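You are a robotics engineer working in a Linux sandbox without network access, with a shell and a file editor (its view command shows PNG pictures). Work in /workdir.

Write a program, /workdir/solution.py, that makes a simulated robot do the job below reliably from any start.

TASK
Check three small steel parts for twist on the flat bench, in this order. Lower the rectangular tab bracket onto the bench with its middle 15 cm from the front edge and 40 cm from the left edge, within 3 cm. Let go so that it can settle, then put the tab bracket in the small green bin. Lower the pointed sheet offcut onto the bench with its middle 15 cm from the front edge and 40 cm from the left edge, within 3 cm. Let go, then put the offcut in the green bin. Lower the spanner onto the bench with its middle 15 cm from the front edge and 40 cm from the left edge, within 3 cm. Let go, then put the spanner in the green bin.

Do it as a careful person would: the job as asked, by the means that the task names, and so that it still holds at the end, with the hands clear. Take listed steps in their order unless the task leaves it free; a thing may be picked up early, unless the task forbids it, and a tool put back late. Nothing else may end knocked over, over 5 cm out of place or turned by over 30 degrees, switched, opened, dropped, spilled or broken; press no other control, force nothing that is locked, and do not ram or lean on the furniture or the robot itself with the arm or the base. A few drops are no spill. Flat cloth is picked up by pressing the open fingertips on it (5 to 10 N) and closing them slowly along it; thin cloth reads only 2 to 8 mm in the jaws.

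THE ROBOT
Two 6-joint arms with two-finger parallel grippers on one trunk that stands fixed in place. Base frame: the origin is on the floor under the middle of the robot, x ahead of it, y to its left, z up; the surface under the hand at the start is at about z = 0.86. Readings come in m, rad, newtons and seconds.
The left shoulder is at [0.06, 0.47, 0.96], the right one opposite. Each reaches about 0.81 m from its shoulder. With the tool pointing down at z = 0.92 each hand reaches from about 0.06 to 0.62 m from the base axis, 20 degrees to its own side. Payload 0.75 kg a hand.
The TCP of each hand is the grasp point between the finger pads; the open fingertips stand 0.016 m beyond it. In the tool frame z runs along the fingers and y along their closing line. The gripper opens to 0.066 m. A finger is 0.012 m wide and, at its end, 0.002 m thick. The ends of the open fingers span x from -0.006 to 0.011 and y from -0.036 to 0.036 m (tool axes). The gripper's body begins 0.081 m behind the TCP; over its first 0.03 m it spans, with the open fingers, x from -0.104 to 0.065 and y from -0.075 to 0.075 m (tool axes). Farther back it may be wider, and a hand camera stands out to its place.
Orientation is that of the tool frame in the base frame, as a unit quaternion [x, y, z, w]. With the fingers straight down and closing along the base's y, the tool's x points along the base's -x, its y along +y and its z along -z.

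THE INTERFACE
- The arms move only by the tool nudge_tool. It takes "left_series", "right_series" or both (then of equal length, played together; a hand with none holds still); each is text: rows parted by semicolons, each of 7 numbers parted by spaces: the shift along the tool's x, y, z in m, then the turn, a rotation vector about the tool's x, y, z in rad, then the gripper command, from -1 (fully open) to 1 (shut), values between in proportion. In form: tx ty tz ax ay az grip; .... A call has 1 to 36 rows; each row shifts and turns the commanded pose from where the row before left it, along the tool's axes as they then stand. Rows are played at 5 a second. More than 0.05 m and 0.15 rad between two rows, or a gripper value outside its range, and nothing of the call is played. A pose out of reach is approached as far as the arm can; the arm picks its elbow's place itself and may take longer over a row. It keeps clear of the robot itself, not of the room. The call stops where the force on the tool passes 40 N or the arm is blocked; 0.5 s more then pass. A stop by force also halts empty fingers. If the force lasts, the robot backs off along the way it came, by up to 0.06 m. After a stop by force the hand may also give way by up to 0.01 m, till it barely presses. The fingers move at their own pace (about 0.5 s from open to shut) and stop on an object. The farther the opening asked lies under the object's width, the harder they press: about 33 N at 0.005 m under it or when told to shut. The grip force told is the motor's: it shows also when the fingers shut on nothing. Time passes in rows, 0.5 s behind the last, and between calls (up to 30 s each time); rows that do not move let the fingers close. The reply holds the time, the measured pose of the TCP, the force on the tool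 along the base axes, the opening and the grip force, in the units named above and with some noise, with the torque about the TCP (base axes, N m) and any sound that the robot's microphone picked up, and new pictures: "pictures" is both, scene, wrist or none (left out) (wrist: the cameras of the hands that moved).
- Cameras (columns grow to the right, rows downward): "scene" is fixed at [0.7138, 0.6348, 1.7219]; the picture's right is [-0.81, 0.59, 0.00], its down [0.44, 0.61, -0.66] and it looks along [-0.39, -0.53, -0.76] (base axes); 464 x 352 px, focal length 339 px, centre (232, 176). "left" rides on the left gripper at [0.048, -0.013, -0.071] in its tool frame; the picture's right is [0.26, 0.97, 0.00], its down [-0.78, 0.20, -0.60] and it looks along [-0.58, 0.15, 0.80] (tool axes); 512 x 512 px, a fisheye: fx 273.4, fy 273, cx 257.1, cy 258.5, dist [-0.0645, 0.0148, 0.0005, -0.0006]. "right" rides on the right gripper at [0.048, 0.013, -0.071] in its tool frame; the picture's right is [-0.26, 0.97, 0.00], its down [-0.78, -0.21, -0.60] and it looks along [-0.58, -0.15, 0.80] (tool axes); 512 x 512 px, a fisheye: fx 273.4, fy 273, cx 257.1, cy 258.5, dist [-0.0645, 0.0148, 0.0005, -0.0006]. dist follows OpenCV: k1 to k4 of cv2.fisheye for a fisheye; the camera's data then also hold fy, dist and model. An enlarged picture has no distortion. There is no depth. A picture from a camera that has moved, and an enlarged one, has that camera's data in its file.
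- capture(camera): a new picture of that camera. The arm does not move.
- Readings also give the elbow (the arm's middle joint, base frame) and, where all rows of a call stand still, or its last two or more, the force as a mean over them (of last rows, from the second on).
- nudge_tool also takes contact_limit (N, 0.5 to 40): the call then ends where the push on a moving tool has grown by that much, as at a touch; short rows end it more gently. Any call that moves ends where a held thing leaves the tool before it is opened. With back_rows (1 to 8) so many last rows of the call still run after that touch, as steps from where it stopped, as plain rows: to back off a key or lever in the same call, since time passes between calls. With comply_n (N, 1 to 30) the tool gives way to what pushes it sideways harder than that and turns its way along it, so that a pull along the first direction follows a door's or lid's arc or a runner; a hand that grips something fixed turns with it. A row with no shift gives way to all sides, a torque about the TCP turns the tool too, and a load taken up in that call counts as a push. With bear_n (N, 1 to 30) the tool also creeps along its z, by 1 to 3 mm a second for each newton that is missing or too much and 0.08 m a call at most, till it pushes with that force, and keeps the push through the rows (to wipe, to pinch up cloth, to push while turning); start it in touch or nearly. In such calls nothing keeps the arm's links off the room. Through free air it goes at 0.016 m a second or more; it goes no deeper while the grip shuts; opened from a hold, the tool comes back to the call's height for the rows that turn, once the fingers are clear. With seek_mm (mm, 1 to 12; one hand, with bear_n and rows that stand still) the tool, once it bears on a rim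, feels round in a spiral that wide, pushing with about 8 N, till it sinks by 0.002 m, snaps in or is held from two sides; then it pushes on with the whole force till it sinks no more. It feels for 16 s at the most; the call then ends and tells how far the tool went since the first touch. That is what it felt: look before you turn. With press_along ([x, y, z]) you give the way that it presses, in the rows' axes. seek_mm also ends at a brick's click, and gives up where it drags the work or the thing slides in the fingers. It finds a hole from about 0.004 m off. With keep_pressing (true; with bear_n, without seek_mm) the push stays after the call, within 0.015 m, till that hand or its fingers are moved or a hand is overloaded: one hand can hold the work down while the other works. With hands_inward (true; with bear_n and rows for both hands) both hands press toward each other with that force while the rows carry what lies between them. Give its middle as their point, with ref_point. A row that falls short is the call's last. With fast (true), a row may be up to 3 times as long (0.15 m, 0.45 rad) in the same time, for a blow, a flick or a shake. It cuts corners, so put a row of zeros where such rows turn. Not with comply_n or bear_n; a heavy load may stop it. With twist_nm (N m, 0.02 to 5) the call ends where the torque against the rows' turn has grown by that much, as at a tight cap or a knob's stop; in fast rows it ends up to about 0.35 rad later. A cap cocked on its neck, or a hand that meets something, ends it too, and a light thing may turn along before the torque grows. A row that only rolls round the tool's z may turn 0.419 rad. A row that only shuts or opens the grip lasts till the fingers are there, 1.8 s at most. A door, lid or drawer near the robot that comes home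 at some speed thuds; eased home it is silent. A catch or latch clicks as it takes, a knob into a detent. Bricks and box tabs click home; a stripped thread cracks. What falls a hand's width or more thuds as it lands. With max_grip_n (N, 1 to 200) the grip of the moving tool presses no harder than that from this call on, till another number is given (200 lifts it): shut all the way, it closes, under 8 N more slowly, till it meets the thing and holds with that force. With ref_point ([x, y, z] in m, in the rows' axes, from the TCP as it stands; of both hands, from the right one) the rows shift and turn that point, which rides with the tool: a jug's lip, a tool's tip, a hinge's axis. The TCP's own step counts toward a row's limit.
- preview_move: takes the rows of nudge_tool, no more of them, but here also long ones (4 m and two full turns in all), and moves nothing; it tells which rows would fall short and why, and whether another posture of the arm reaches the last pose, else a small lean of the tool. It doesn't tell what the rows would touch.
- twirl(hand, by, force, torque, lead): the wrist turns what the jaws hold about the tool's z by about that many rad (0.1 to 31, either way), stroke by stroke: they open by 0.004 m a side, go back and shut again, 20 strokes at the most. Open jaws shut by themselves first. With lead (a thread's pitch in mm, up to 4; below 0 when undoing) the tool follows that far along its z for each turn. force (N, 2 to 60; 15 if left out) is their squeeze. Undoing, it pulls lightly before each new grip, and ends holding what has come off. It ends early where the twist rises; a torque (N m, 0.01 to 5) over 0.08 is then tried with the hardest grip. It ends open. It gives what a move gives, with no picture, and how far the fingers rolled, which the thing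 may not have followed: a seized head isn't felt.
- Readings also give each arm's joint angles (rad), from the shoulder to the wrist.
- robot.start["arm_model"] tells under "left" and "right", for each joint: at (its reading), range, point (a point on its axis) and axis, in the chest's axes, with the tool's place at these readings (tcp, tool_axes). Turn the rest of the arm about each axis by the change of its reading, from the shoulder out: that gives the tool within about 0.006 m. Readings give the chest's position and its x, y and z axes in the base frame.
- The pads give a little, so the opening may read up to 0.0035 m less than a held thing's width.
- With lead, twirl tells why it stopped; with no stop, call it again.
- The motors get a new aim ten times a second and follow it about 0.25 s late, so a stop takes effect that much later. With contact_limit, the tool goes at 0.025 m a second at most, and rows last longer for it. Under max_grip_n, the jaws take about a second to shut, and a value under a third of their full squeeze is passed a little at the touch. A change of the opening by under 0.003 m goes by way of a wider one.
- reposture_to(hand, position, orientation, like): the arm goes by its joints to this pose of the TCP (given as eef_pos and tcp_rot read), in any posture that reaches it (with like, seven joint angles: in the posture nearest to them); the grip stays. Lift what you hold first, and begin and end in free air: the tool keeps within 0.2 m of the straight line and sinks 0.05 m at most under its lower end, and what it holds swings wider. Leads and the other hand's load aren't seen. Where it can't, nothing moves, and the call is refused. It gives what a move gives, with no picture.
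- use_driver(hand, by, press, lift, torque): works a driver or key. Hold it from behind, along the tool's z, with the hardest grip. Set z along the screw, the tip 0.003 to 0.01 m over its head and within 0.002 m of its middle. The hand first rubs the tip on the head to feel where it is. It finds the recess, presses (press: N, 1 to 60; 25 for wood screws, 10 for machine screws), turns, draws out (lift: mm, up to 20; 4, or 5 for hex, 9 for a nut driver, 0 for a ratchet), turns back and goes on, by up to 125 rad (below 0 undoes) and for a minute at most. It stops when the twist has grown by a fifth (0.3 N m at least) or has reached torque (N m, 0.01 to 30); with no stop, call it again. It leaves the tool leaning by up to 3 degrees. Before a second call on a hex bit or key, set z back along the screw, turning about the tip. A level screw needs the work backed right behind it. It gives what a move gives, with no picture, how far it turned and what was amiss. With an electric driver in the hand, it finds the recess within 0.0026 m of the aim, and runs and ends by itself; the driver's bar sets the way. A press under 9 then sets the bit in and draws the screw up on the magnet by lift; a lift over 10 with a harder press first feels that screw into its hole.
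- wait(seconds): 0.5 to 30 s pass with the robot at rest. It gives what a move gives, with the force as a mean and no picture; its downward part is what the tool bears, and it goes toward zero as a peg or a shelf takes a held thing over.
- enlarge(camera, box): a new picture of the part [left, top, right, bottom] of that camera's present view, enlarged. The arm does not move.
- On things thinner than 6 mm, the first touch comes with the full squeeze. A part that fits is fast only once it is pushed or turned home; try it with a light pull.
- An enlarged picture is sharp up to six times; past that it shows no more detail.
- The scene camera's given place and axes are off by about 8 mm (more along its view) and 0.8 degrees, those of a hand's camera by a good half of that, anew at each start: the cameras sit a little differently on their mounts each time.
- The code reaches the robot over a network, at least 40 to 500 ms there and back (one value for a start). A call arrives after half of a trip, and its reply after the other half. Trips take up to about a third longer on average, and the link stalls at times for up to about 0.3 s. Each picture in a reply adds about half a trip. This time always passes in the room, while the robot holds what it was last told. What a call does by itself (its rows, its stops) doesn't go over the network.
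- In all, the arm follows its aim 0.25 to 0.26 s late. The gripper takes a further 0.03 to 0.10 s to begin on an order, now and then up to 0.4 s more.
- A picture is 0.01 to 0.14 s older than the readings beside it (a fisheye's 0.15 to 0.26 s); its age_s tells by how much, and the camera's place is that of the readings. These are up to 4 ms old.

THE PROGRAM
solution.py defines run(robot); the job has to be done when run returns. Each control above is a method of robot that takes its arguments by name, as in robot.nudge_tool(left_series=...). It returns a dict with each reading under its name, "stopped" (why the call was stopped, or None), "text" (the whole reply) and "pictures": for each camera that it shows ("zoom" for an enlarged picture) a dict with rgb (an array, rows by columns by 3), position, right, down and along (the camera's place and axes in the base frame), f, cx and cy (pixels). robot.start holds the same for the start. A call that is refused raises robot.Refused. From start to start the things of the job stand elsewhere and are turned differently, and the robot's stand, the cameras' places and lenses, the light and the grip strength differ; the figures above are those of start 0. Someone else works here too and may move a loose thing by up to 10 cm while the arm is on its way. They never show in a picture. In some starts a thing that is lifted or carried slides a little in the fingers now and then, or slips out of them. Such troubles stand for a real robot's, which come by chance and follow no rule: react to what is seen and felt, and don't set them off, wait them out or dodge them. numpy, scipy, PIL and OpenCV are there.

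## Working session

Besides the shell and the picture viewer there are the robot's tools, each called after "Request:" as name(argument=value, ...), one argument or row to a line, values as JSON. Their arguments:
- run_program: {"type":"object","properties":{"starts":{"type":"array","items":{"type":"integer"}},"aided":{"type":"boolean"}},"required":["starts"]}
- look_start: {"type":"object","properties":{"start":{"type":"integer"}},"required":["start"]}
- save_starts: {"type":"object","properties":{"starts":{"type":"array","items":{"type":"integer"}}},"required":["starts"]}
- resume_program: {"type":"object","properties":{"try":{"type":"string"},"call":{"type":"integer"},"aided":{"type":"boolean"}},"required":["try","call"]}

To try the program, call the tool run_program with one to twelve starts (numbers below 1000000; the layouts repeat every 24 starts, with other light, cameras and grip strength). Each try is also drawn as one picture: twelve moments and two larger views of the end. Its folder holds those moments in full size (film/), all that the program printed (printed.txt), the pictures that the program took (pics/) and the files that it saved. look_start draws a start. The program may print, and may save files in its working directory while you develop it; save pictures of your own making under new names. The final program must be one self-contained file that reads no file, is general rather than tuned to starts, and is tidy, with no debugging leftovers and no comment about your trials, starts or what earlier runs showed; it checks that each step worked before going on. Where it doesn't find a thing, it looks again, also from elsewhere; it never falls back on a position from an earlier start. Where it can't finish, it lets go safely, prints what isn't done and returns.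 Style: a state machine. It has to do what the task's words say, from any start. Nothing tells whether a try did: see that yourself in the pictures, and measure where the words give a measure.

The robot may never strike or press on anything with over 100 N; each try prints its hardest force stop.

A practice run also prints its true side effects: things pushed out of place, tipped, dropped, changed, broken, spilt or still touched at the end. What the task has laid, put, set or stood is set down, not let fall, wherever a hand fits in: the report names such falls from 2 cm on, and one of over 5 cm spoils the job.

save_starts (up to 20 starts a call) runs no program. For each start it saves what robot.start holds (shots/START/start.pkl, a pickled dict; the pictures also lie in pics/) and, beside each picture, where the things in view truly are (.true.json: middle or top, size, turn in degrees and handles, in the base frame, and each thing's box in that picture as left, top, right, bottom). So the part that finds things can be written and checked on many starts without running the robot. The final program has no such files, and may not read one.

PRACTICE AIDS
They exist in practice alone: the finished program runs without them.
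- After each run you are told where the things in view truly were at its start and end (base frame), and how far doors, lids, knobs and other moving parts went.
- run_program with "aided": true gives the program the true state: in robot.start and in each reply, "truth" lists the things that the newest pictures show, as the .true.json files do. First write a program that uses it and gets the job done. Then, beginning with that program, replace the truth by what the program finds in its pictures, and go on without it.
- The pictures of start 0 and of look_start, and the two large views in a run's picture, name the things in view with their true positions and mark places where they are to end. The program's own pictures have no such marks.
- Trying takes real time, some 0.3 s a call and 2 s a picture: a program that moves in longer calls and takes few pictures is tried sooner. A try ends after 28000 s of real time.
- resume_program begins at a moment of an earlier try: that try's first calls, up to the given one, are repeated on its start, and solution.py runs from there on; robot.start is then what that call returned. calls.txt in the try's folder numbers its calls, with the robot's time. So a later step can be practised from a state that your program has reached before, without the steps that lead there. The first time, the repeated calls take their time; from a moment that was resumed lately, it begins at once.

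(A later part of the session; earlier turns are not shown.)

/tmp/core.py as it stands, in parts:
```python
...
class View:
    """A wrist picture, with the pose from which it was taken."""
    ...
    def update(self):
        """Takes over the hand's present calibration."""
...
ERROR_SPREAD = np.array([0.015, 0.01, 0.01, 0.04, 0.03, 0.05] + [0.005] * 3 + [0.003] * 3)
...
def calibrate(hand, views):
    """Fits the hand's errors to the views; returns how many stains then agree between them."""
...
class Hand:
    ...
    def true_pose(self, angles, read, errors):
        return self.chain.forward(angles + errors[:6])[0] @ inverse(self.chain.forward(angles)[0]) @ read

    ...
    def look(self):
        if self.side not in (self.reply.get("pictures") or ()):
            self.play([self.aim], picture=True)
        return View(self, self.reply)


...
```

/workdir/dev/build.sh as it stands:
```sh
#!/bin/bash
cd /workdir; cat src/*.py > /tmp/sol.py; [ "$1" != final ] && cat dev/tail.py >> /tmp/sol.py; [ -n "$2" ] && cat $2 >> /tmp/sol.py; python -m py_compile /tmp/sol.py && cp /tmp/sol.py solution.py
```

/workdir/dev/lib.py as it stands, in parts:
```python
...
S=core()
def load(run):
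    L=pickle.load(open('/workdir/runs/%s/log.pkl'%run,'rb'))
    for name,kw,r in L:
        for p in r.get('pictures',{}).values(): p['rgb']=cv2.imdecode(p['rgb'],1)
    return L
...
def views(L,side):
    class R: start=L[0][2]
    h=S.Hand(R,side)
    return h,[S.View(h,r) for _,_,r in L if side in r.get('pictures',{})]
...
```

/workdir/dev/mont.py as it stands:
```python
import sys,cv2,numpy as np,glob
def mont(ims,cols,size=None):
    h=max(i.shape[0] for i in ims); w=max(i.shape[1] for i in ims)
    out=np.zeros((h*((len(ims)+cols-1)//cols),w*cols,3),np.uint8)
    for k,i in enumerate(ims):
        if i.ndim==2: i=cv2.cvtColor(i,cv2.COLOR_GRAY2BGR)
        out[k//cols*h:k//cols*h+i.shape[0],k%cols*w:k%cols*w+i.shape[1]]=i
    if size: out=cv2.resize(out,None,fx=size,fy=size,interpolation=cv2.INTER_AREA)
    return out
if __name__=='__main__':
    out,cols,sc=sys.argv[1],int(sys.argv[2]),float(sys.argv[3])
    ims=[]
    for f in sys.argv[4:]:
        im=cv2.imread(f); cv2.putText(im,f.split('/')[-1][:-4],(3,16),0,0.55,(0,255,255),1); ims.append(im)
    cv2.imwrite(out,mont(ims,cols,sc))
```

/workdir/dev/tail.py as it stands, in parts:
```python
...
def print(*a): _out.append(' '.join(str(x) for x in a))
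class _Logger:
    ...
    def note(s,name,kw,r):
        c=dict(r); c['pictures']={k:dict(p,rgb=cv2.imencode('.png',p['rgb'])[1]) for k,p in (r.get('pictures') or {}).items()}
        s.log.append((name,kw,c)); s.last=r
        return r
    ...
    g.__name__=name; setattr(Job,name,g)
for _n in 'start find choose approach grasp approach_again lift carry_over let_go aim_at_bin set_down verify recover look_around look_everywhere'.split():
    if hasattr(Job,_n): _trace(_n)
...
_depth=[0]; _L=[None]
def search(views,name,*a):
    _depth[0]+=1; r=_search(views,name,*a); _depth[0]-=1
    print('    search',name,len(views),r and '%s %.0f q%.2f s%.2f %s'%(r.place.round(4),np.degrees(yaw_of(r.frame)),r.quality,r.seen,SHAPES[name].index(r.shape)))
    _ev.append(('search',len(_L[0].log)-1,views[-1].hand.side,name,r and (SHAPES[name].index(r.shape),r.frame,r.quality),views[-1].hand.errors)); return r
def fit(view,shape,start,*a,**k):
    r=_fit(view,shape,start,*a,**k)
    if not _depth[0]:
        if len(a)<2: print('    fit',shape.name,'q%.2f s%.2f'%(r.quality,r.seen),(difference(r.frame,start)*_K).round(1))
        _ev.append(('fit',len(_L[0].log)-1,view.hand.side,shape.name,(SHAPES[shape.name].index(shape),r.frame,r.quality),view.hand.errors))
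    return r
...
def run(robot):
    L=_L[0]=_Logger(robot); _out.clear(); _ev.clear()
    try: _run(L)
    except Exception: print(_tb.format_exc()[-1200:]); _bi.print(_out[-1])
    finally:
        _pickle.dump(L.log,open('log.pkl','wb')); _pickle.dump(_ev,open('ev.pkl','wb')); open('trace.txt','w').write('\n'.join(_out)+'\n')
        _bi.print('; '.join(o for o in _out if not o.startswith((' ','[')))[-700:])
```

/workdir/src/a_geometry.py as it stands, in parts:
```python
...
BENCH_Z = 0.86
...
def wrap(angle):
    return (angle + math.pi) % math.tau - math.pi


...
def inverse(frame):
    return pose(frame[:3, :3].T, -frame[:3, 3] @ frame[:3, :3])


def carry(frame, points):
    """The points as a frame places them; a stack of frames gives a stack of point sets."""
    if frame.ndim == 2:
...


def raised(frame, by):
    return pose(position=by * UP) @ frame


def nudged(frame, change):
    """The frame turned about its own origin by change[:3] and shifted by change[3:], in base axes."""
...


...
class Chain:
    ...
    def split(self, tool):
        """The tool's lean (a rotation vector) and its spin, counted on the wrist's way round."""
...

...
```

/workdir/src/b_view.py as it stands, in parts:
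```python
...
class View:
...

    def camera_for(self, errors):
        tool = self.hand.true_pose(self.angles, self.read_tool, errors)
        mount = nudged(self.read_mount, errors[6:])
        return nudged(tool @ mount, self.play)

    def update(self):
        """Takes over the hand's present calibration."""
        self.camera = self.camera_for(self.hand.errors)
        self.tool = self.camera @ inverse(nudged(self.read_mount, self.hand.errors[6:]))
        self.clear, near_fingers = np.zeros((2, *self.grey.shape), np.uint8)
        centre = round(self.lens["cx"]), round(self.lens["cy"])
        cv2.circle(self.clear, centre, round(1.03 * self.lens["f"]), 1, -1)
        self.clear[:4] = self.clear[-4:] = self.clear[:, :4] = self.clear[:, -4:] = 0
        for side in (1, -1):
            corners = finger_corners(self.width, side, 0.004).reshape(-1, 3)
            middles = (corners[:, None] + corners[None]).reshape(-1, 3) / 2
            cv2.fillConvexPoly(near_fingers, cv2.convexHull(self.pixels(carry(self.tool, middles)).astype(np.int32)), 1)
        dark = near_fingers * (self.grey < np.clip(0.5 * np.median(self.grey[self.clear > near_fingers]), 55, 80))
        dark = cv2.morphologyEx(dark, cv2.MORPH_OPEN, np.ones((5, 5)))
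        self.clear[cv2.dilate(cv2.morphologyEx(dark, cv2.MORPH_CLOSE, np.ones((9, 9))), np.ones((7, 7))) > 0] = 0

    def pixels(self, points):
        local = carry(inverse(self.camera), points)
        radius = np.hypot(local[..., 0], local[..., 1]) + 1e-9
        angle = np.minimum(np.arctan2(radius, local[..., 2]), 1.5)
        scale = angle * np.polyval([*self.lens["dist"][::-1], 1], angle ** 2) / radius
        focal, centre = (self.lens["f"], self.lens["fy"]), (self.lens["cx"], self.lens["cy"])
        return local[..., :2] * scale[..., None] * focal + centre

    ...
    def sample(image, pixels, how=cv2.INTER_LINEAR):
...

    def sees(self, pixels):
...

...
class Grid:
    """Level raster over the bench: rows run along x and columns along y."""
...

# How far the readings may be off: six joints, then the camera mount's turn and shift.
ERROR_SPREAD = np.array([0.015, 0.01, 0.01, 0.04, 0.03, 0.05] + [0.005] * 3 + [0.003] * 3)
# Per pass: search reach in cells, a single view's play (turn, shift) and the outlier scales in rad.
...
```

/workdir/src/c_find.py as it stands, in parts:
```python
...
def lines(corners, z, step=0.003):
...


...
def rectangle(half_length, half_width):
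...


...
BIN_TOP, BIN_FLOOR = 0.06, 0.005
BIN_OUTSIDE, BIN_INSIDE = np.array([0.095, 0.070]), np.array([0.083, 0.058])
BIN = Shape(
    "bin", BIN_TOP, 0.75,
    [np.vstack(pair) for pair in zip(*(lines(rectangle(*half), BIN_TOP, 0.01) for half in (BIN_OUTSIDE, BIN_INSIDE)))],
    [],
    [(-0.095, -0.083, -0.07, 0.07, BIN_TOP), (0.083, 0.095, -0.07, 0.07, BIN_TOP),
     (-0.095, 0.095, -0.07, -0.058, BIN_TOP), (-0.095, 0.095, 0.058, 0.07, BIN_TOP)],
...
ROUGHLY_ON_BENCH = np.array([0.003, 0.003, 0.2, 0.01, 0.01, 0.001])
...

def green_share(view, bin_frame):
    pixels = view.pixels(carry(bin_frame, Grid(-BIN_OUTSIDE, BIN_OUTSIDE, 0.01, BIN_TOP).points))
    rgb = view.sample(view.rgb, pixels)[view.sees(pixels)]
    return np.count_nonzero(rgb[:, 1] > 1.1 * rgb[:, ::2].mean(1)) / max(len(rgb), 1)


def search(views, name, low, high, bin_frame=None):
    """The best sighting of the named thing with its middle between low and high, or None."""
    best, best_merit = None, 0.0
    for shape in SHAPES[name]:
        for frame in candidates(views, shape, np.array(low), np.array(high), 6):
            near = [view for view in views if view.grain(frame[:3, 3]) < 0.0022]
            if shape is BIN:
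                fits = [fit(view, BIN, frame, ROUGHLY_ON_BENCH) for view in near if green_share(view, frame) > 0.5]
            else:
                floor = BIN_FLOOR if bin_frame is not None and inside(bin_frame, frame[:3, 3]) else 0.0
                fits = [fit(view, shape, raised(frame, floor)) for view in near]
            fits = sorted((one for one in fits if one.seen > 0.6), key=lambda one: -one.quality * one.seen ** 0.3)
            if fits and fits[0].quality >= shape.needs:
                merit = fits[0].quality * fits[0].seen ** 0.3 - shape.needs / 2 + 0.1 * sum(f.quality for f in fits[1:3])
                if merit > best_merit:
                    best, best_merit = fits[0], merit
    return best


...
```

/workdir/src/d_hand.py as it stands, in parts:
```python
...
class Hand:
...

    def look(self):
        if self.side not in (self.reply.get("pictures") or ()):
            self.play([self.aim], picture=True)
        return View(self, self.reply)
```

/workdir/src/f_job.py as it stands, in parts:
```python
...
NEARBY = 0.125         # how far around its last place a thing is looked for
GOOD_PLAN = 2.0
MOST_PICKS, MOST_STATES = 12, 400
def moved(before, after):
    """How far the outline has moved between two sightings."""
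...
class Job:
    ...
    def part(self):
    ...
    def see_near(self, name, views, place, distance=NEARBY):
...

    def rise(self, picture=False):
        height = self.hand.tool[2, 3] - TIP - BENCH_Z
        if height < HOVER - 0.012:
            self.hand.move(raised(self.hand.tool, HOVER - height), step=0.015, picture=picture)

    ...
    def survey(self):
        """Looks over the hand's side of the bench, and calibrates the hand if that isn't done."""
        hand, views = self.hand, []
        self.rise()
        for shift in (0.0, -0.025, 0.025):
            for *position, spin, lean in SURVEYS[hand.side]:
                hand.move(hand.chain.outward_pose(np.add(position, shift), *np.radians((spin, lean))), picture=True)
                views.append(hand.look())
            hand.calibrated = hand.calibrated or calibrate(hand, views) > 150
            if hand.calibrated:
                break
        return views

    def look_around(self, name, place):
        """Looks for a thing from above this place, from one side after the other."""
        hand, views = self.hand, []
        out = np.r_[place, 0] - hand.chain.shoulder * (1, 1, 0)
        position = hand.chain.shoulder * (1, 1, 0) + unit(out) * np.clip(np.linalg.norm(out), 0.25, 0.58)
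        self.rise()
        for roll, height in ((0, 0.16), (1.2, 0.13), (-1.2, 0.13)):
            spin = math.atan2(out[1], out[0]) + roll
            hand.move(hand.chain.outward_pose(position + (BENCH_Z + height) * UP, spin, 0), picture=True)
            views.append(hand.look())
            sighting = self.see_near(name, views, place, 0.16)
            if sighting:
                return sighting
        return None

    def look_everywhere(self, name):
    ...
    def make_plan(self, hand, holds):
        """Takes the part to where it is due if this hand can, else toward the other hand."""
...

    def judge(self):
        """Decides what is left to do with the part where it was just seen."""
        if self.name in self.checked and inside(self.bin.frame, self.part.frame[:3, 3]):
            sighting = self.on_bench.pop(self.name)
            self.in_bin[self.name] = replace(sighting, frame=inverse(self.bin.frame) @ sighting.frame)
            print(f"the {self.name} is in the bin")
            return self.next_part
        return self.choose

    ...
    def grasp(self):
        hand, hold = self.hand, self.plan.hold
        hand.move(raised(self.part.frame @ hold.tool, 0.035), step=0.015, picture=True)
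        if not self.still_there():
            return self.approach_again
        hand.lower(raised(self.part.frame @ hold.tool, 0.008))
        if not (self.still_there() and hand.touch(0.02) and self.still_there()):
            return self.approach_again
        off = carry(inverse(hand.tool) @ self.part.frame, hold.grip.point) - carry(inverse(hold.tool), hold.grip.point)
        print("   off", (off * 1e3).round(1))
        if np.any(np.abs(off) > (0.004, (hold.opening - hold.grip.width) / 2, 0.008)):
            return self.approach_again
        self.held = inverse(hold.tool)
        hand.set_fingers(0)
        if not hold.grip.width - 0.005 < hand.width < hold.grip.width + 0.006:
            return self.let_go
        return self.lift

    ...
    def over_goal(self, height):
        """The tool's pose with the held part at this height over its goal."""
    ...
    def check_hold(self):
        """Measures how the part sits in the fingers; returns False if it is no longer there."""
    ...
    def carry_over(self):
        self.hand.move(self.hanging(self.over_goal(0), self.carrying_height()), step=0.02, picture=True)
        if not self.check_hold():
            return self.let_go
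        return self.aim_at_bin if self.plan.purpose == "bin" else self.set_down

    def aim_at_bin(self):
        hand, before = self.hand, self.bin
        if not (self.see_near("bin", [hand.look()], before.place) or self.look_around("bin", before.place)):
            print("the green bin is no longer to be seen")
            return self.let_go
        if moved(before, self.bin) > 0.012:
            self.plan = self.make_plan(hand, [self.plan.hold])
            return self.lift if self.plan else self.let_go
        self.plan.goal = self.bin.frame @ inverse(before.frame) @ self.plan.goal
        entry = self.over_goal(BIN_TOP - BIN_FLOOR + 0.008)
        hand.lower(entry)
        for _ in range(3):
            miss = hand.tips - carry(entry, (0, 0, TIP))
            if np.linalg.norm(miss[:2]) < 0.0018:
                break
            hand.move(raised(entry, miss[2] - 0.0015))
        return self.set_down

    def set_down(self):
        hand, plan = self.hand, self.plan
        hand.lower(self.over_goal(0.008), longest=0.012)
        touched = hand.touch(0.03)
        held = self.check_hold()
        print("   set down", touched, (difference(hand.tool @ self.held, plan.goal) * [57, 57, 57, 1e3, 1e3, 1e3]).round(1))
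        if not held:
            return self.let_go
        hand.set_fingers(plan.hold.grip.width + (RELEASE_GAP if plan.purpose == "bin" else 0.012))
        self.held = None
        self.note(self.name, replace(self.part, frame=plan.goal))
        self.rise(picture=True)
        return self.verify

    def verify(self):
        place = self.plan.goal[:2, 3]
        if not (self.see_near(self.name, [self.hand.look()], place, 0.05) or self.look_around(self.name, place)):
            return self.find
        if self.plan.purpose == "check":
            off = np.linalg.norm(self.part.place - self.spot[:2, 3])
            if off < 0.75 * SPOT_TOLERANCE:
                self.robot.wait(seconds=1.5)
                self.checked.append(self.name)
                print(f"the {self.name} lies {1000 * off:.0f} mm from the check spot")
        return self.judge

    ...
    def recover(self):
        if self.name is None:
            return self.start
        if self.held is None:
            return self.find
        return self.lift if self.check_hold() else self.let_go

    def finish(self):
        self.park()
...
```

```bash
cd /workdir/dev && cat > an.py <<'E'
from lib import *
from multiprocessing import Pool
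D={('013_start0','left'):-.2,('013_start0','right'):6.5,('013_start2','left'):1.4,('013_start3','left'):-4.5,('013_start4','left'):-.4,('013_start5','left'):4.8,('013_start12','left'):-2.3}
def camera_for(self,errors):
    return S.nudged(self.hand.true_pose(self.angles,self.read_tool,errors)@self.read_mount@S.nudged(np.eye(4),errors[6:]),self.play)
def one(a):
    run,side=a; L=load(run); E=pickle.load(open('/workdir/runs/%s/ev.pkl'%run,'rb')); old=[e for e in E if e[2]==side][0][5]
    h,V=views(L,side); V=V[1:8 if side=='left' else 7]
    S.View.camera_for=camera_for; o='%s %s true z %.1f old %s'%(run,side,old[11]*1e3-D[a],(old[9:]*1e3).round(1))
    for sp in ((.003,.003,.008),(.0015,.0015,.008)):
        S.ERROR_SPREAD[9:]=sp; h.errors=np.zeros(12)
        for v in V: v.play=np.zeros(6); v.update()
        g=S.calibrate(h,V); o+=' | %d %s'%(g,(V[0].read_mount[:3,:3]@h.errors[9:]*1e3).round(1))
    return o
for o in Pool(2).imap(one,list(D)): print(o)
E
python an.py
```

```text
013_start0 left true z -0.9 old [ 0.7  3.4 -1.1] | 959 [ 0.7  3.4 -1.6] | 962 [ 0.5  2.6 -0.7]
013_start0 right true z -10.7 old [ 2.6  2.  -4.2] | 483 [ 3.   2.3 -7.1] | 476 [ 3.4  1.9 -6.1]
013_start2 left true z -1.9 old [ 1.   2.8 -0.5] | 720 [ 1.1  2.8 -0.9] | 720 [ 1.   2.1 -0.9]
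013_start3 left true z 9.2 old [1.4 1.8 4.7] | 959 [1.4 2.  6.6] | 964 [0.8 1.5 3.2]
013_start4 left true z 1.1 old [-5.2  4.   0.7] | 553 [-5.4  4.1  3.6] | 541 [-5.4  3.6  5.9]
013_start5 left true z -7.2 old [ 3.3 -1.3 -2.4] | 1186 [ 3.6 -1.4 -5.1] | 1181 [ 3.6 -1.3 -5.1]
013_start12 left true z 3.2 old [-0.7  1.6  0.9] | 966 [-0.8  1.6  1.7] | 964 [-0.9  1.3  1.6]
```

```bash
cd /workdir && python - <<'E'
p='src/b_view.py'; s=open(p).read()
s=s.replace('''    def camera_for(self, errors):
        tool = self.hand.true_pose(self.angles, self.read_tool, errors)
        mount = nudged(self.read_mount, errors[6:])
        return nudged(tool @ mount, self.play)
''','''    def mount_for(self, errors):
        return self.read_mount @ nudged(np.eye(4), errors[6:])

    def camera_for(self, errors):
        return nudged(self.hand.true_pose(self.angles, self.read_tool, errors) @ self.mount_for(errors), self.play)
''')
s=s.replace("self.camera @ inverse(nudged(self.read_mount, self.hand.errors[6:]))","self.camera @ inverse(self.mount_for(self.hand.errors))")
s=s.replace("[0.005] * 3 + [0.003] * 3)","[0.005] * 3 + [0.003, 0.003, 0.008])")
s=s.replace("six joints, then the camera mount's turn and shift.","six joints, then the camera's turn and shift on its mount.")
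s=s.replace('''            cv2.fillConvexPoly(near_fingers, cv2.convexHull(self.pixels(carry(self.tool, middles)).astype(np.int32)), 1)
''','''            near_fingers |= self.covered_by(carry(self.tool, middles))
''')
s=s.replace('''    def pixels(self, points):''','''    def covered_by(self, points):
        hull = cv2.convexHull(self.pixels(points).astype(np.int32))
        return cv2.fillConvexPoly(np.zeros(self.grey.shape, np.uint8), hull, 1)

    def leave_out(self, points):
        self.clear[cv2.dilate(self.covered_by(points), np.ones((13, 13))) > 0] = 0

    def pixels(self, points):''')
open(p,'w').write(s)

p='src/c_find.py'; s=open(p).read()
a=s.index('def green_share'); b=s.index('def search')
s=s[:a]+'''def green_share(view, points):
    pixels = view.pixels(points.reshape(1, -1, 3))
    rgb = view.sample(view.rgb, pixels)[view.sees(pixels)]
    return np.count_nonzero(rgb[:, 1] > 1.15 * rgb[:, ::2].mean(1)) / (len(rgb) + 2)


def green_as_bin(view, frame):
    """Checks that the picture is green where the bin would be, and that the green ends at its sides."""
    eye = carry(inverse(frame), view.camera[:3, 3])
    for side in lines(rectangle(*BIN_OUTSIDE + 0.008), BIN_TOP, 0.008):
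        facing_camera = np.cross(eye - side[0, :3], side[0, 3:])[2] > 0
        if green_share(view, carry(frame, side[:, :3] * (1, 1, not facing_camera))) > 0.35:
            return False
    return green_share(view, carry(frame, Grid(-BIN_OUTSIDE, BIN_OUTSIDE, 0.01, BIN_TOP).points)) > 0.45


'''+s[b:]
s=s.replace("for view in near if green_share(view, frame) > 0.5]","for view in near if green_as_bin(view, frame)]")
open(p,'w').write(s)

p='src/f_job.py'; s=open(p).read()
s=s.replace('''    def rise(self, picture=False):''','''    def look(self):
        """A view past whatever the hand holds."""
        view = self.hand.look()
        if self.held is not None:
            view.leave_out(carry(view.tool @ self.held, self.part.shape.outline))
        return view

    def rise(self, picture=False):''')
s=s.replace('''    def look_around(self, name, place):''','''    def look_around(self, name, place, distance=0.16):''')
s=s.replace('''            views.append(hand.look())
            sighting = self.see_near(name, views, place, 0.16)''','''            views.append(self.look())
            sighting = self.see_near(name, views, place, distance)''')
s=s.replace("raised(self.part.frame @ hold.tool, 0.008)","raised(self.part.frame @ hold.tool, LAST_BIT)")
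s=s.replace("self.over_goal(0.008)","self.over_goal(LAST_BIT)")
s=s.replace("GOOD_PLAN = 2.0","LAST_BIT = 0.011       # the height from which the hand feels its way down\nGOOD_PLAN = 2.0")
s=s.replace("(hold.opening - hold.grip.width) / 2, 0.008)","(hold.opening - hold.grip.width) / 2, 0.009)")
a=s.index('    def aim_at_bin'); b=s.index('        if moved(before, self.bin)')
s=s[:a]+'''    def see_bin_again(self):
        view = self.look()
        sighting = fit(view, BIN, self.bin.frame, ROUGHLY_ON_BENCH)
        if sighting.quality > BIN.needs and sighting.seen > 0.4 and green_as_bin(view, sighting.frame):
            self.note("bin", sighting)
            return sighting
        return self.see_near("bin", [view], self.bin.place) or self.look_around("bin", self.bin.place)

    def aim_at_bin(self):
        hand, before = self.hand, self.bin
        if not self.see_bin_again():
            return self.put_back
'''+s[b:]
s=s.replace('''            self.plan = self.make_plan(hand, [self.plan.hold])
            return self.lift if self.plan else self.let_go
''','''            plan = self.make_plan(hand, [self.plan.hold])
            if plan is None or plan.cost > GOOD_PLAN:
                return self.put_back
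            self.plan = plan
            return self.lift
''')
s=s.replace('''    def set_down(self):''','''    def put_back(self):
        """Takes the part back to where it lay, to begin anew."""
        self.plan = replace(self.plan, goal=self.part.frame, purpose="back")
        return self.lift

    def set_down(self):''')
s=s.replace('''        if not held:
            return self.let_go
''','''        if not held:
            return self.let_go
        underside = carry(hand.tool @ self.held, self.part.shape.footprint)[:, 2] - BENCH_Z
        if plan.purpose != "back" and (not touched or underside.min() > 0.025 or underside.max() > 0.045):
            return self.put_back
''')
a=s.index('    def verify'); b=s.index('        if self.plan.purpose == "check"')
s=s[:a]+'''    def verify(self):
        place, purpose = self.plan.goal[:2, 3], self.plan.purpose
        seen = self.see_near(self.name, [self.look()], place, 0.04) or self.look_around(self.name, place, 0.04)
        if not seen and purpose != "bin":
            return self.find
        if purpose == "back":
            return self.find_bin
'''+s[b:]
s=s.replace('''        if self.plan.purpose == "check":
            off =''','''        if purpose == "check":
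            off =''')
s=s.replace('''    def judge(self):''','''    def find_bin(self):
        if self.look_around("bin", self.bin.place) or self.look_everywhere("bin"):
            return self.judge
        print("the green bin was not found again")
        return None

    def judge(self):''')
s=s.replace('''        return self.lift if self.check_hold() else self.let_go

    def finish''','''        if not self.check_hold():
            return self.let_go
        self.picks += 1
        return self.lift if self.picks <= MOST_PICKS else self.put_back

    def finish''')
open(p,'w').write(s)
p='dev/tail.py'; s=open(p).read()
s=s.replace("let_go aim_at_bin","let_go put_back find_bin aim_at_bin")
s=s.replace("_bi.print('; '.join(o for o in _out if not o.startswith((' ','[')))[-700:])","""_T=' '.join(_out); _bi.print('; '.join(o[:60] for o in _out if not o.startswith((' ','[')) and 'is in the bin' not in o and 'check spot' not in o[-10:] or o.startswith('not'))[-300:], {k:_T.count('] '+k) for k in 'grasp approach_again let_go put_back recover find look_around'.split() if '] '+k in _T})""")
open(p,'w').write(s)
E
cat > dev/mv.py <<'E'
from lib import *
# true movements of things, by call
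for run in sys.argv[1:]:
    L=pickle.load(open('/workdir/runs/%s/log.pkl'%run,'rb')); last={}; o=[]
    for k,(n,kw,r) in enumerate(L):
        for t in r.get('truth') or []:
            nm=t['name'].split()[-1]
            if nm not in ('bin','bracket','offcut','spanner') or 'goal' in t['name']: continue
            c=np.array(t['centre']); held=any(r[s+'_grip_force']>5 for s in ('left','right'))
            if nm in last:
                k0,c0,y0,h0=last[nm]; d=np.linalg.norm(c-c0); dy=abs(S.wrap(np.radians(t['yaw']-y0)))
                near=min(np.linalg.norm(c-r[s+'_eef_pos']) for s in ('left','right'))<.07 and held
                if (d>.0018 or dy>.025) and (nm=='bin' or not (near or h0)): o.append('%s %d-%d %.0fmm %.0fdeg'%(nm,k0,k,d*1e3,np.degrees(dy)))
            else: near=False
            last[nm]=(k,c,t['yaw'],near)
    print(run,'; '.join(o))
E
dev/build.sh; cd dev; python mv.py 013_start0 013_start2 013_start3 013_start4 013_start5 013_start12; grep -n "aim_at_bin" -A9 ../runs/013_start12/trace.txt | cut -c1-130
```

```text
013_start0 bracket 57-58 4mm 0deg; offcut 201-202 4mm 0deg; bracket 243-244 7mm 6deg; bin 243-244 11mm 6deg; bin 259-260 3mm 0deg; bin 263-264 4mm 0deg; offcut 264-265 2mm 0deg
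013_start2 bracket 59-60 2mm 1deg; offcut 120-121 2mm 0deg
013_start3 
013_start4 bracket 30-31 2mm 1deg; bin 154-155 2mm 1deg; bin 156-157 2mm 0deg
013_start5 bracket 60-61 2mm 0deg
013_start12 bin 107-108 3mm 0deg; bin 160-161 4mm 2deg
45:[45] aim_at_bin bracket l
46-    search bin 1 [ 0.4258 -0.029 ] 149 q0.98 s0.75 0
47-    lower None 2 calls [-0.3 -0.3 -0.2 -0.5  0.   1.1] F [-18.9, 27.9, -8.9]
48-[47] set_down bracket l
49-    lower None 4 calls [ 0.3  0.3 -0.1 -0.   2.7 -0.1] F [19.2, -29.9, 0.8]
50-    touch True 3 calls [-1.6 -1.  -0.3  1.3 -2.5 -9.1] tip 4.4 F [12.3, -17.3, 7.1]
51-   in hand 0.89 1.0 0.0311 [-0.1  0.  -0.  -0.2  0.4 -1.1]
52-   set down True [-1.4 -0.9 -0.4  1.3 -0.2 -0.3]
53-[57] verify bracket l
54-    search bracket 1 [ 0.4037 -0.0156] 148 q0.96 s1.00 0
--
94:[98] aim_at_bin offcut l
95-    search bin 1 [ 0.4246 -0.0309] -31 q0.78 s0.75 0
96-    lower None 1 calls [-5.5 -4.2 -2.6 -1.5  0.9  1.2] F [-4.5, 6.4, 2.1]
97-[99] set_down offcut l
98-    lower None 4 calls [-2.3 -1.6 -1.   0.1  1.4 -0.7] F [-16.7, 29.3, -4.0]
99-    touch True 3 calls [-0.7 -0.8 -0.4  0.6 -1.5 -8.7] tip 6.4 F [1.3, -2.6, 10.2]
100-   in hand 1.0 0.67 0.0015 [ 0.  -1.2  0.  -4.5  0.1 -0.3]
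101-   set down True [-2.2 -3.3 -1.4  1.1 -1.9  1. ]
102-[109] verify offcut l
103-    search offcut 1 [ 0.4565 -0.0067] -47 q1.00 s1.00 0
--
143:[148] aim_at_bin spanner l
144-    search bin 1 [ 0.4342 -0.0322] -31 q0.84 s0.75 0
145-    lower None 2 calls [ -8.3  -6.2   0.3  -3.2   3.5 -14. ] F [-9.7, 12.6, -8.7]
146-[151] set_down spanner l
147-    lower None 8 calls [-6.4 -4.5  0.1 -2.1  1.6  4.5] F [-7.6, 10.4, 11.6]
148-    touch True 8 calls [  2.1   2.1   0.6  -4.1   3.7 -23.7] tip 7.3 F [11.2, -13.9, 11.4]
149-   in hand 0.68 0.33 0.0126 [ 0.  -2.5  0.7  2.7  0.8  0.7]
150-   set down True [-6.4 -3.7  0.7 -5.1  5.6 -0.7]
151-[170] verify spanner l
152-    search spanner 1 [ 0.4293 -0.0255] -60 q0.61 s1.00 0
```

Request:
run_program(
  starts=[0,4,6,7,8,9,10,11,13,14,15,17],
  aided=true,
)

```text
start 0: the program ran to its end; ended at 493 s after 265 calls; force stops 0; side effects: none; picture: runs/014_start0/film.png
truly, at the start (base frame, m): steel tab bracket middle [0.365, 0.232, 0.871], turned -90.0 degrees; steel work bench middle [0.65, -0.6, 0.43], turned -90.0 degrees; small green bin middle [0.449, -0.111, 0.89], turned -169.0 degrees; steel offcut middle [0.352, 0.123, 0.866], turned -90.0 degrees; spanner middle [0.396, 0.441, 0.864], turned -90.0 degrees
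truly, at the end (base frame, m): steel tab bracket middle [0.486, -0.117, 0.876], turned 101.0 degrees; steel work bench middle [0.65, -0.6, 0.43], turned -90.0 degrees; small green bin middle [0.445, -0.114, 0.89], turned -170.0 degrees; steel offcut middle [0.414, -0.155, 0.871], turned -170.0 degrees; spanner middle [0.446, -0.115, 0.87], turned 160.0 degrees
truly, parts that move: part sensor plunger slides from 0 (shut) to 6 (open) mm: -0 at the start, -0 to -0 on the way, -0 at the end
 {'grasp': 9, 'look_around': 1}

start 4: the program ran to its end; ended at 559 s after 275 calls; force stops 0; side effects: none; picture: runs/014_start4/film.png
truly, at the start (base frame, m): steel tab bracket middle [0.343, 0.25, 0.871], turned -90.0 degrees; steel work bench middle [0.65, -0.6, 0.43], turned -90.0 degrees; small green bin middle [0.391, -0.095, 0.89], turned 71.0 degrees; steel offcut middle [0.355, 0.148, 0.866], turned -90.0 degrees; spanner middle [0.467, 0.387, 0.864], turned -90.0 degrees
truly, at the end (base frame, m): steel tab bracket middle [0.412, -0.088, 0.876], turned 72.0 degrees; steel work bench middle [0.65, -0.6, 0.43], turned -90.0 degrees; small green bin middle [0.392, -0.096, 0.89], turned 71.0 degrees; steel offcut middle [0.438, 0.206, 0.866], turned -89.0 degrees; spanner middle [0.393, -0.098, 0.872], turned 102.0 degrees; part sensor plunger middle [0.628, -0.55, 0.905], slid to -0.0 (shut 0.0, open 0.006)
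truly, parts that move: part sensor plunger slides from 0 (shut) to 6 (open) mm: -0 at the start, -0 to -0 on the way, -0 at the end
the offcut could not be taken where it is due; not done: the offcut is not in the bin {'grasp': 18, 'approach_again': 11, 'put_back': 1, 'find': 1, 'look_around': 17}

start 6: the program ran to its end; ended at 375 s after 205 calls; force stops 1, the hardest at 40 N; side effects: none; picture: runs/014_start6/film.png
truly, at the start (base frame, m): steel tab bracket middle [0.279, 0.402, 0.871], turned -90.0 degrees; steel work bench middle [0.6, -0.55, 0.43], turned -90.0 degrees; small green bin middle [0.364, 0.009, 0.89], turned -67.0 degrees; steel offcut middle [0.274, 0.256, 0.866], turned -90.0 degrees; spanner middle [0.391, 0.407, 0.864], turned -90.0 degrees; steel cross member middle [0.672, 0.56, 0.879], turned -2.0 degrees
truly, at the end (base frame, m): steel tab bracket middle [0.387, 0.045, 0.876], turned -61.0 degrees; steel work bench middle [0.6, -0.55, 0.43], turned -90.0 degrees; small green bin middle [0.368, 0.009, 0.89], turned -66.0 degrees; steel offcut middle [0.318, 0.03, 0.871], turned 107.0 degrees; spanner middle [0.369, 0.01, 0.87], turned -97.0 degrees
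truly, parts that move: part sensor plunger slides from 0 (shut) to 6 (open) mm: -0 at the start, -0 to -0 on the way, -0 at the end
a move was cut short: stopped in row 1 (left hand): the forc {'grasp': 8, 'approach_again': 2, 'recover': 1}

start 7: the program ran to its end; ended at 380 s after 182 calls; force stops 0; side effects: none; picture: runs/014_start7/film.png
truly, at the start (base frame, m): steel tab bracket middle [0.46, 0.327, 0.871], turned -90.0 degrees; steel work bench middle [0.65, -0.6, 0.43], turned -90.0 degrees; small green bin middle [0.396, -0.085, 0.89], turned 91.0 degrees; steel offcut middle [0.422, 0.068, 0.866], turned -90.0 degrees; spanner middle [0.442, 0.495, 0.864], turned -90.0 degrees; part sensor plunger middle [0.628, -0.55, 0.905], slid to -0.0 (shut 0.0, open 0.006)
truly, at the end (base frame, m): steel tab bracket middle [0.412, -0.074, 0.876], turned 91.0 degrees; steel work bench middle [0.65, -0.6, 0.43], turned -90.0 degrees; small green bin middle [0.396, -0.086, 0.89], turned 91.0 degrees; steel offcut middle [0.409, -0.092, 0.873], turned -20.0 degrees; spanner middle [0.398, -0.088, 0.873], turned 122.0 degrees; part sensor plunger middle [0.628, -0.55, 0.905], slid to -0.0 (shut 0.0, open 0.006)
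truly, parts that move: part sensor plunger slides from 0 (shut) to 6 (open) mm: -0 at the start, -0 to -0 on the way, -0 at the end
 {'grasp': 6, 'look_around': 1}

start 8: the program ran to its end; ended at 368 s after 188 calls; force stops 0; side effects: none; picture: runs/014_start8/film.png
truly, at the start (base frame, m): steel tab bracket middle [0.479, 0.328, 0.871], turned -90.0 degrees; steel work bench middle [0.7, -0.6, 0.43], turned -90.0 degrees; small green bin middle [0.414, -0.027, 0.89], turned 98.0 degrees; steel offcut middle [0.357, 0.151, 0.866], turned -90.0 degrees; spanner middle [0.401, 0.274, 0.864], turned -90.0 degrees
truly, at the end (base frame, m): steel tab bracket middle [0.43, -0.059, 0.876], turned 175.0 degrees; steel work bench middle [0.7, -0.6, 0.43], turned -90.0 degrees; small green bin middle [0.415, -0.027, 0.89], turned 99.0 degrees; steel offcut middle [0.448, -0.019, 0.873], turned -81.0 degrees; spanner middle [0.416, -0.028, 0.872], turned 130.0 degrees
 {'grasp': 7, 'approach_again': 1, 'look_around': 2}

start 9: the program ran to its end; ended at 398 s after 205 calls; force stops 0; side effects: none; picture: runs/014_start9/film.png
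truly, at the start (base frame, m): steel tab bracket middle [0.295, 0.3, 0.871], turned -90.0 degrees; steel work bench middle [0.6, -0.6, 0.43], turned -90.0 degrees; small green bin middle [0.361, -0.097, 0.89], turned 23.0 degrees; steel offcut middle [0.41, 0.071, 0.866], turned -90.0 degrees; spanner middle [0.295, 0.468, 0.864], turned -90.0 degrees
truly, at the end (base frame, m): steel tab bracket middle [0.345, -0.098, 0.876], turned -66.0 degrees; steel work bench middle [0.6, -0.6, 0.43], turned -90.0 degrees; small green bin middle [0.365, -0.096, 0.89], turned 23.0 degrees; steel offcut middle [0.356, -0.108, 0.873], turned -158.0 degrees; spanner middle [0.367, -0.096, 0.872], turned 172.0 degrees
truly, parts that move: part sensor plunger slides from 0 (shut) to 6 (open) mm: -0 at the start, -0 to -0 on the way, -0 at the end; red jig clamp arm turns from -3 (shut) to 91 (open) degrees: 88 at the start, 88 to 88 on the way, 88 at the end
 {'grasp': 7, 'look_around': 1}

start 10: the program ran to its end; ended at 396 s after 178 calls; force stops 1, the hardest at 40 N; side effects: none; picture: runs/014_start10/film.png
truly, at the start (base frame, m): steel tab bracket middle [0.295, 0.26, 0.871], turned -90.0 degrees; steel work bench middle [0.6, -0.6, 0.43], turned -90.0 degrees; small green bin middle [0.345, -0.114, 0.89], turned 117.0 degrees; steel offcut middle [0.374, 0.071, 0.866], turned -90.0 degrees; spanner middle [0.302, 0.5, 0.864], turned -90.0 degrees; steel cross member middle [0.656, 0.51, 0.879], turned -2.0 degrees
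truly, at the end (base frame, m): steel tab bracket middle [0.339, -0.079, 0.876], turned -154.0 degrees; steel work bench middle [0.6, -0.6, 0.43], turned -90.0 degrees; small green bin middle [0.346, -0.114, 0.89], turned 117.0 degrees; steel offcut middle [0.367, -0.161, 0.871], turned -126.0 degrees; spanner middle [0.346, -0.116, 0.871], turned 86.0 degrees; steel cross member middle [0.656, 0.51, 0.879], turned -2.0 degrees
truly, parts that move: part sensor plunger slides from 0 (shut) to 6 (open) mm: -0 at the start, -0 to -0 on the way, -0 at the end
a move was cut short: stopped in row 1 (left hand): the forc {'grasp': 6, 'recover': 1, 'look_around': 1}

start 11: the program ran to its end; ended at 315 s after 169 calls; force stops 0; side effects: none; picture: runs/014_start11/film.png
truly, at the start (base frame, m): steel tab bracket middle [0.257, 0.341, 0.871], turned -90.0 degrees; steel work bench middle [0.6, -0.6, 0.43], turned -90.0 degrees; small green bin middle [0.305, -0.032, 0.89], turned 96.0 degrees; steel offcut middle [0.297, 0.203, 0.866], turned -90.0 degrees; spanner middle [0.322, 0.348, 0.864], turned -90.0 degrees
truly, at the end (base frame, m): steel tab bracket middle [0.336, -0.001, 0.876], turned -80.0 degrees; steel work bench middle [0.6, -0.6, 0.43], turned -90.0 degrees; small green bin middle [0.307, -0.031, 0.89], turned 95.0 degrees; steel offcut middle [0.281, -0.035, 0.871], turned -98.0 degrees; spanner middle [0.306, -0.031, 0.87], turned 65.0 degrees; steel cross member middle [0.644, 0.51, 0.879], turned -2.0 degrees
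 {'grasp': 6}

start 13: the program ran to its end; ended at 358 s after 185 calls; force stops 0; side effects: none; picture: runs/014_start13/film.png
truly, at the start (base frame, m): steel tab bracket middle [0.318, 0.275, 0.871], turned -90.0 degrees; steel work bench middle [0.65, -0.6, 0.43], turned -90.0 degrees; small green bin middle [0.413, -0.072, 0.89], turned -12.0 degrees; steel offcut middle [0.35, 0.122, 0.866], turned -90.0 degrees; spanner middle [0.361, 0.29, 0.864], turned -90.0 degrees
truly, at the end (base frame, m): steel tab bracket middle [0.421, -0.108, 0.876], turned 169.0 degrees; steel work bench middle [0.65, -0.6, 0.43], turned -90.0 degrees; small green bin middle [0.414, -0.073, 0.89], turned -12.0 degrees; steel offcut middle [0.417, -0.054, 0.871], turned -11.0 degrees; spanner middle [0.414, -0.072, 0.87], turned -43.0 degrees
truly, parts that move: part sensor plunger slides from 0 (shut) to 6 (open) mm: -0 at the start, -0 to -0 on the way, -0 at the end
 {'grasp': 6, 'look_around': 2}

start 14: the program ran to its end; ended at 351 s after 176 calls; force stops 0; side effects: none; picture: runs/014_start14/film.png
truly, at the start (base frame, m): steel tab bracket middle [0.305, 0.238, 0.871], turned -90.0 degrees; steel work bench middle [0.65, -0.55, 0.43], turned -90.0 degrees; small green bin middle [0.395, 0.002, 0.89], turned 62.0 degrees; steel offcut middle [0.362, 0.265, 0.866], turned -90.0 degrees; spanner middle [0.532, 0.411, 0.864], turned -90.0 degrees
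truly, at the end (base frame, m): steel tab bracket middle [0.379, 0.002, 0.876], turned -118.0 degrees; steel work bench middle [0.65, -0.55, 0.43], turned -90.0 degrees; small green bin middle [0.395, 0.003, 0.89], turned 63.0 degrees; steel offcut middle [0.426, -0.01, 0.871], turned -117.0 degrees; spanner middle [0.395, 0.005, 0.873], turned -86.0 degrees
truly, parts that move: part sensor plunger slides from 0 (shut) to 6 (open) mm: -0 at the start, -0 to -0 on the way, -0 at the end
 {'grasp': 6, 'find': 1, 'look_around': 1}

start 15: the program ran to its end; ended at 427 s after 178 calls; force stops 0; side effects: none; picture: runs/014_start15/film.png
truly, at the start (base frame, m): steel tab bracket middle [0.267, 0.417, 0.871], turned -90.0 degrees; steel work bench middle [0.6, -0.6, 0.43], turned -90.0 degrees; small green bin middle [0.321, -0.017, 0.89], turned 86.0 degrees; steel offcut middle [0.296, 0.276, 0.866], turned -90.0 degrees; spanner middle [0.429, 0.51, 0.864], turned -90.0 degrees
truly, at the end (base frame, m): steel tab bracket middle [0.353, -0.001, 0.876], turned -94.0 degrees; steel work bench middle [0.6, -0.6, 0.43], turned -90.0 degrees; small green bin middle [0.318, -0.014, 0.89], turned 86.0 degrees; steel offcut middle [0.285, 0.027, 0.871], turned 82.0 degrees; spanner middle [0.317, -0.014, 0.87], turned 56.0 degrees
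truly, parts that move: part sensor plunger slides from 0 (shut) to 6 (open) mm: -0 at the start, -0 to -0 on the way, -0 at the end
 {'grasp': 7, 'approach_again': 1}

start 17: the program ran to its end; ended at 547 s after 278 calls; force stops 0; side effects: none; picture: runs/014_start17/film.png
truly, at the start (base frame, m): steel tab bracket middle [0.353, 0.371, 0.871], turned -90.0 degrees; steel work bench middle [0.65, -0.6, 0.43], turned -90.0 degrees; small green bin middle [0.485, -0.074, 0.89], turned -88.0 degrees; steel offcut middle [0.343, 0.178, 0.866], turned -90.0 degrees; spanner middle [0.501, 0.385, 0.864], turned -90.0 degrees; steel cross member middle [0.75, 0.482, 0.879], turned -2.0 degrees
truly, at the end (base frame, m): steel tab bracket middle [0.545, -0.103, 0.876], turned -92.0 degrees; steel work bench middle [0.65, -0.6, 0.43], turned -90.0 degrees; small green bin middle [0.529, -0.091, 0.89], turned -91.0 degrees; steel offcut middle [0.499, -0.091, 0.871], turned 89.0 degrees; spanner middle [0.53, -0.09, 0.876], turned -121.0 degrees
truly, parts that move: part sensor plunger slides from 0 (shut) to 6 (open) mm: -0 at the start, -0 to -0 on the way, -0 at the end; red jig clamp arm turns from -3 (shut) to 91 (open) degrees: 88 at the start, 88 to 88 on the way, 88 at the end
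 {'grasp': 9, 'look_around': 2}
```

```bash
cd /workdir/dev; python mv.py $(cd ../runs; ls -d 014_*); awk '/choose offcut/{c++} c>=2' ../runs/014_start4/trace.txt | head -75 | cut -c1-140; for s in 6 10; do grep -B7 -A3 "cut short" ../runs/014_start$s/trace.txt | cut -c1-140; done
```

```text
014_start0 bracket 60-61 3mm 0deg; offcut 147-148 2mm 0deg; offcut 177-178 2mm 0deg
014_start10 
014_start11 bracket 30-31 3mm 0deg; bin 166-167 3mm 0deg; bracket 167-168 2mm 0deg; offcut 167-168 2mm 1deg; spanner 167-168 2mm 0deg
014_start13 spanner 95-96 6mm 0deg; spanner 96-97 74mm 2deg; offcut 120-121 2mm 1deg
014_start14 
014_start15 bracket 8-9 96mm 24deg; bin 175-176 2mm 0deg
014_start17 bracket 76-77 2mm 0deg; bracket 96-97 2mm 0deg; offcut 123-124 3mm 0deg; bracket 166-167 27mm 3deg; bin 166-167 26mm 2deg; bracket 167-168 22mm 0deg; bin 167-168 22mm 1deg
014_start4 offcut 92-93 5mm 1deg
014_start6 bracket 60-61 2mm 1deg; offcut 103-104 40mm 0deg; offcut 104-105 116mm 0deg; offcut 105-106 11mm 0deg; offcut 106-107 8mm 0deg; offcut 107-108 6mm 0deg; offcut 108-109 6mm 0deg; offcut 109-110 5mm 0deg; offcut 110-111 4mm 0deg; offcut 114-115 4mm 0deg; offcut 115-116 3mm 0deg; bin 201-202 4mm 0deg
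014_start7 
014_start8 offcut 95-96 4mm 2deg
014_start9 bin 57-58 4mm 0deg
[94] choose offcut l
    plan left bin cost 1.70 grip (-0.037, -0.0105, 0.007) lean 26 open 0.024 goal [ 0.425 -0.077] -19 cpu 0.4
[94] approach offcut l
    search offcut 1 None
[95] look_around offcut l
    search offcut 1 [0.4472 0.2104] -89 q1.00 s1.00 0
[97] grasp offcut l
    fit offcut q0.21 s0.67 [-0.  -0.  -0.4 -1.3  0.5 -0. ]
[98] approach_again offcut l
[99] choose offcut l
    plan left bin cost 1.70 grip (-0.037, -0.0105, 0.007) lean 26 open 0.024 goal [ 0.425 -0.077] -19 cpu 0.4
[99] approach offcut l
    search offcut 1 None
[100] look_around offcut l
    search offcut 1 [0.4473 0.2107] -89 q0.99 s1.00 0
[102] grasp offcut l
    fit offcut q0.22 s0.67 [ 0.  -0.  -0.4 -1.2 -0.  -0. ]
[103] approach_again offcut l
[104] choose offcut l
    plan left bin cost 1.70 grip (-0.037, -0.0105, 0.007) lean 26 open 0.024 goal [ 0.425 -0.077] -19 cpu 0.4
[104] approach offcut l
    search offcut 1 None
[105] look_around offcut l
    search offcut 1 [0.4472 0.2109] -88 q1.00 s1.00 0
[107] grasp offcut l
    fit offcut q0.29 s0.67 [-0.   0.  -0.4 -1.1 -0.   0. ]
[108] approach_again offcut l
[109] choose offcut l
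    plan left bin cost 1.70 grip (-0.037, -0.0105, 0.007) lean 26 open 0.024 goal [ 0.425 -0.077] -19 cpu 0.4
[109] approach offcut l
    search offcut 1 None
[110] look_around offcut l
    search offcut 1 [0.4472 0.2105] -88 q1.00 s1.00 0
[112] grasp offcut l
    fit offcut q0.31 s0.67 [-0.  -0.  -0.  -0.9  0.5 -0. ]
[113] approach_again offcut l
[114] choose offcut l
    plan left bin cost 1.70 grip (-0.037, -0.0105, 0.007) lean 26 open 0.024 goal [ 0.425 -0.077] -19 cpu 0.4
[114] approach offcut l
    search offcut 1 None
[115] look_around offcut l
    search offcut 1 [0.4473 0.2105] -88 q1.00 s1.00 0
[117] grasp offcut l
    fit offcut q0.12 s0.67 [-0.  -0.  -0.1 -1.4  0.8 -0. ]
[118] approach_again offcut l
[119] choose offcut l
    plan left bin cost 1.70 grip (-0.037, -0.0105, 0.007) lean 26 open 0.024 goal [ 0.425 -0.077] -19 cpu 0.4
[119] approach offcut l
    search offcut 1 None
[120] look_around offcut l
    search offcut 1 [0.4472 0.2105] -88 q1.00 s1.00 0
[122] grasp offcut l
    fit offcut q0.31 s0.67 [-0.  -0.  -0.2 -1.2  0.6 -0. ]
[123] approach_again offcut l
[124] choose offcut l
    plan left bin cost 1.70 grip (-0.037, -0.0105, 0.007) lean 26 open 0.024 goal [ 0.425 -0.077] -19 cpu 0.4
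[124] approach offcut l
    search offcut 1 None
[125] look_around offcut l
    search offcut 1 [0.4475 0.2105] -88 q0.99 s1.00 0
[127] grasp offcut l
    fit offcut q0.28 s0.67 [-0.   0.  -0.4 -1.3  0.3  0. ]
[128] approach_again offcut l
[129] choose offcut l
    plan left bin cost 1.70 grip (-0.037, -0.0105, 0.007) lean 26 open 0.024 goal [ 0.425 -0.077] -19 cpu 0.4
[129] approach offcut l
    search offcut 1 None
[130] look_around offcut l
    search offcut 1 [0.4467 0.2102] -89 q1.00 s1.00 0
[132] grasp offcut l
    fit offcut q0.64 s0.33 [ 0.  -0.  -0.2 -0.6  0.7 -0. ]
    lower None 3 calls [ 0.3  0.1 -0.2 -0.3 -0.2 -2.1] F [5.9, -2.1, 5.4]
    fit offcut q0.20 s0.33 [-0.   0.   3.8  2.1  0.1  0. ]
[137] approach_again offcut l
[138] choose offcut l
[90] grasp offcut l
    fit offcut q1.00 s1.00 [-0.  -0.   0.1  0.3  0.1  0. ]
    lower None 3 calls [ 0.1  0.2  0.1 -0.3  1.4  0.7] F [2.6, -0.9, 7.7]
    fit offcut q1.00 s0.67 [-0.  -0.   0.1 -0.1 -0.5  0. ]
    touch True 5 calls [ -0.1  -0.2   0.2   0.3  -0.5 -12.7] tip 0.6 F [2.0, -0.8, 11.3]
    fit offcut q0.95 s0.67 [-0.  -0.  -0.1  0.3 -0.4  0. ]
   off [-0.6 -1.9 -1.4]
a move was cut short: stopped in row 1 (left hand): the force on the tool passed its limit at 40 N (the readings are from after the stop); t
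[102] recover offcut l
   in hand 1.0 1.0 0.0022 [ 0.1 -2.1  0.1 -0.4 -0.4 -0.9]
[103] lift offcut l
[117] grasp spanner l
    fit spanner q0.74 s1.00 [ 0.   0.   0.2  0.8 -0.1  0. ]
    lower None 3 calls [-0.2 -0.1 -0.2 -0.4  0.1 -0. ] F [0.6, -1.4, 6.8]
    fit spanner q0.82 s1.00 [-0.   0.  -0.4  0.5 -0.5  0. ]
    touch True 5 calls [  0.   -0.3   0.1   0.4   0.4 -10.6] tip -0.0 F [-0.4, -0.8, 9.3]
    fit spanner q0.87 s0.83 [-0.   0.   0.  -0.2  0.1  0. ]
   off [-0.9  0.3 -0. ]
a move was cut short: stopped in row 1 (left hand): the force on the tool passed its limit at 40 N (the readings are from after the stop); t
[129] recover spanner l
   in hand 0.75 1.0 0.0127 [ 0.   0.4  0.3 -0.8  0.8  0.2]
[130] lift spanner l
```

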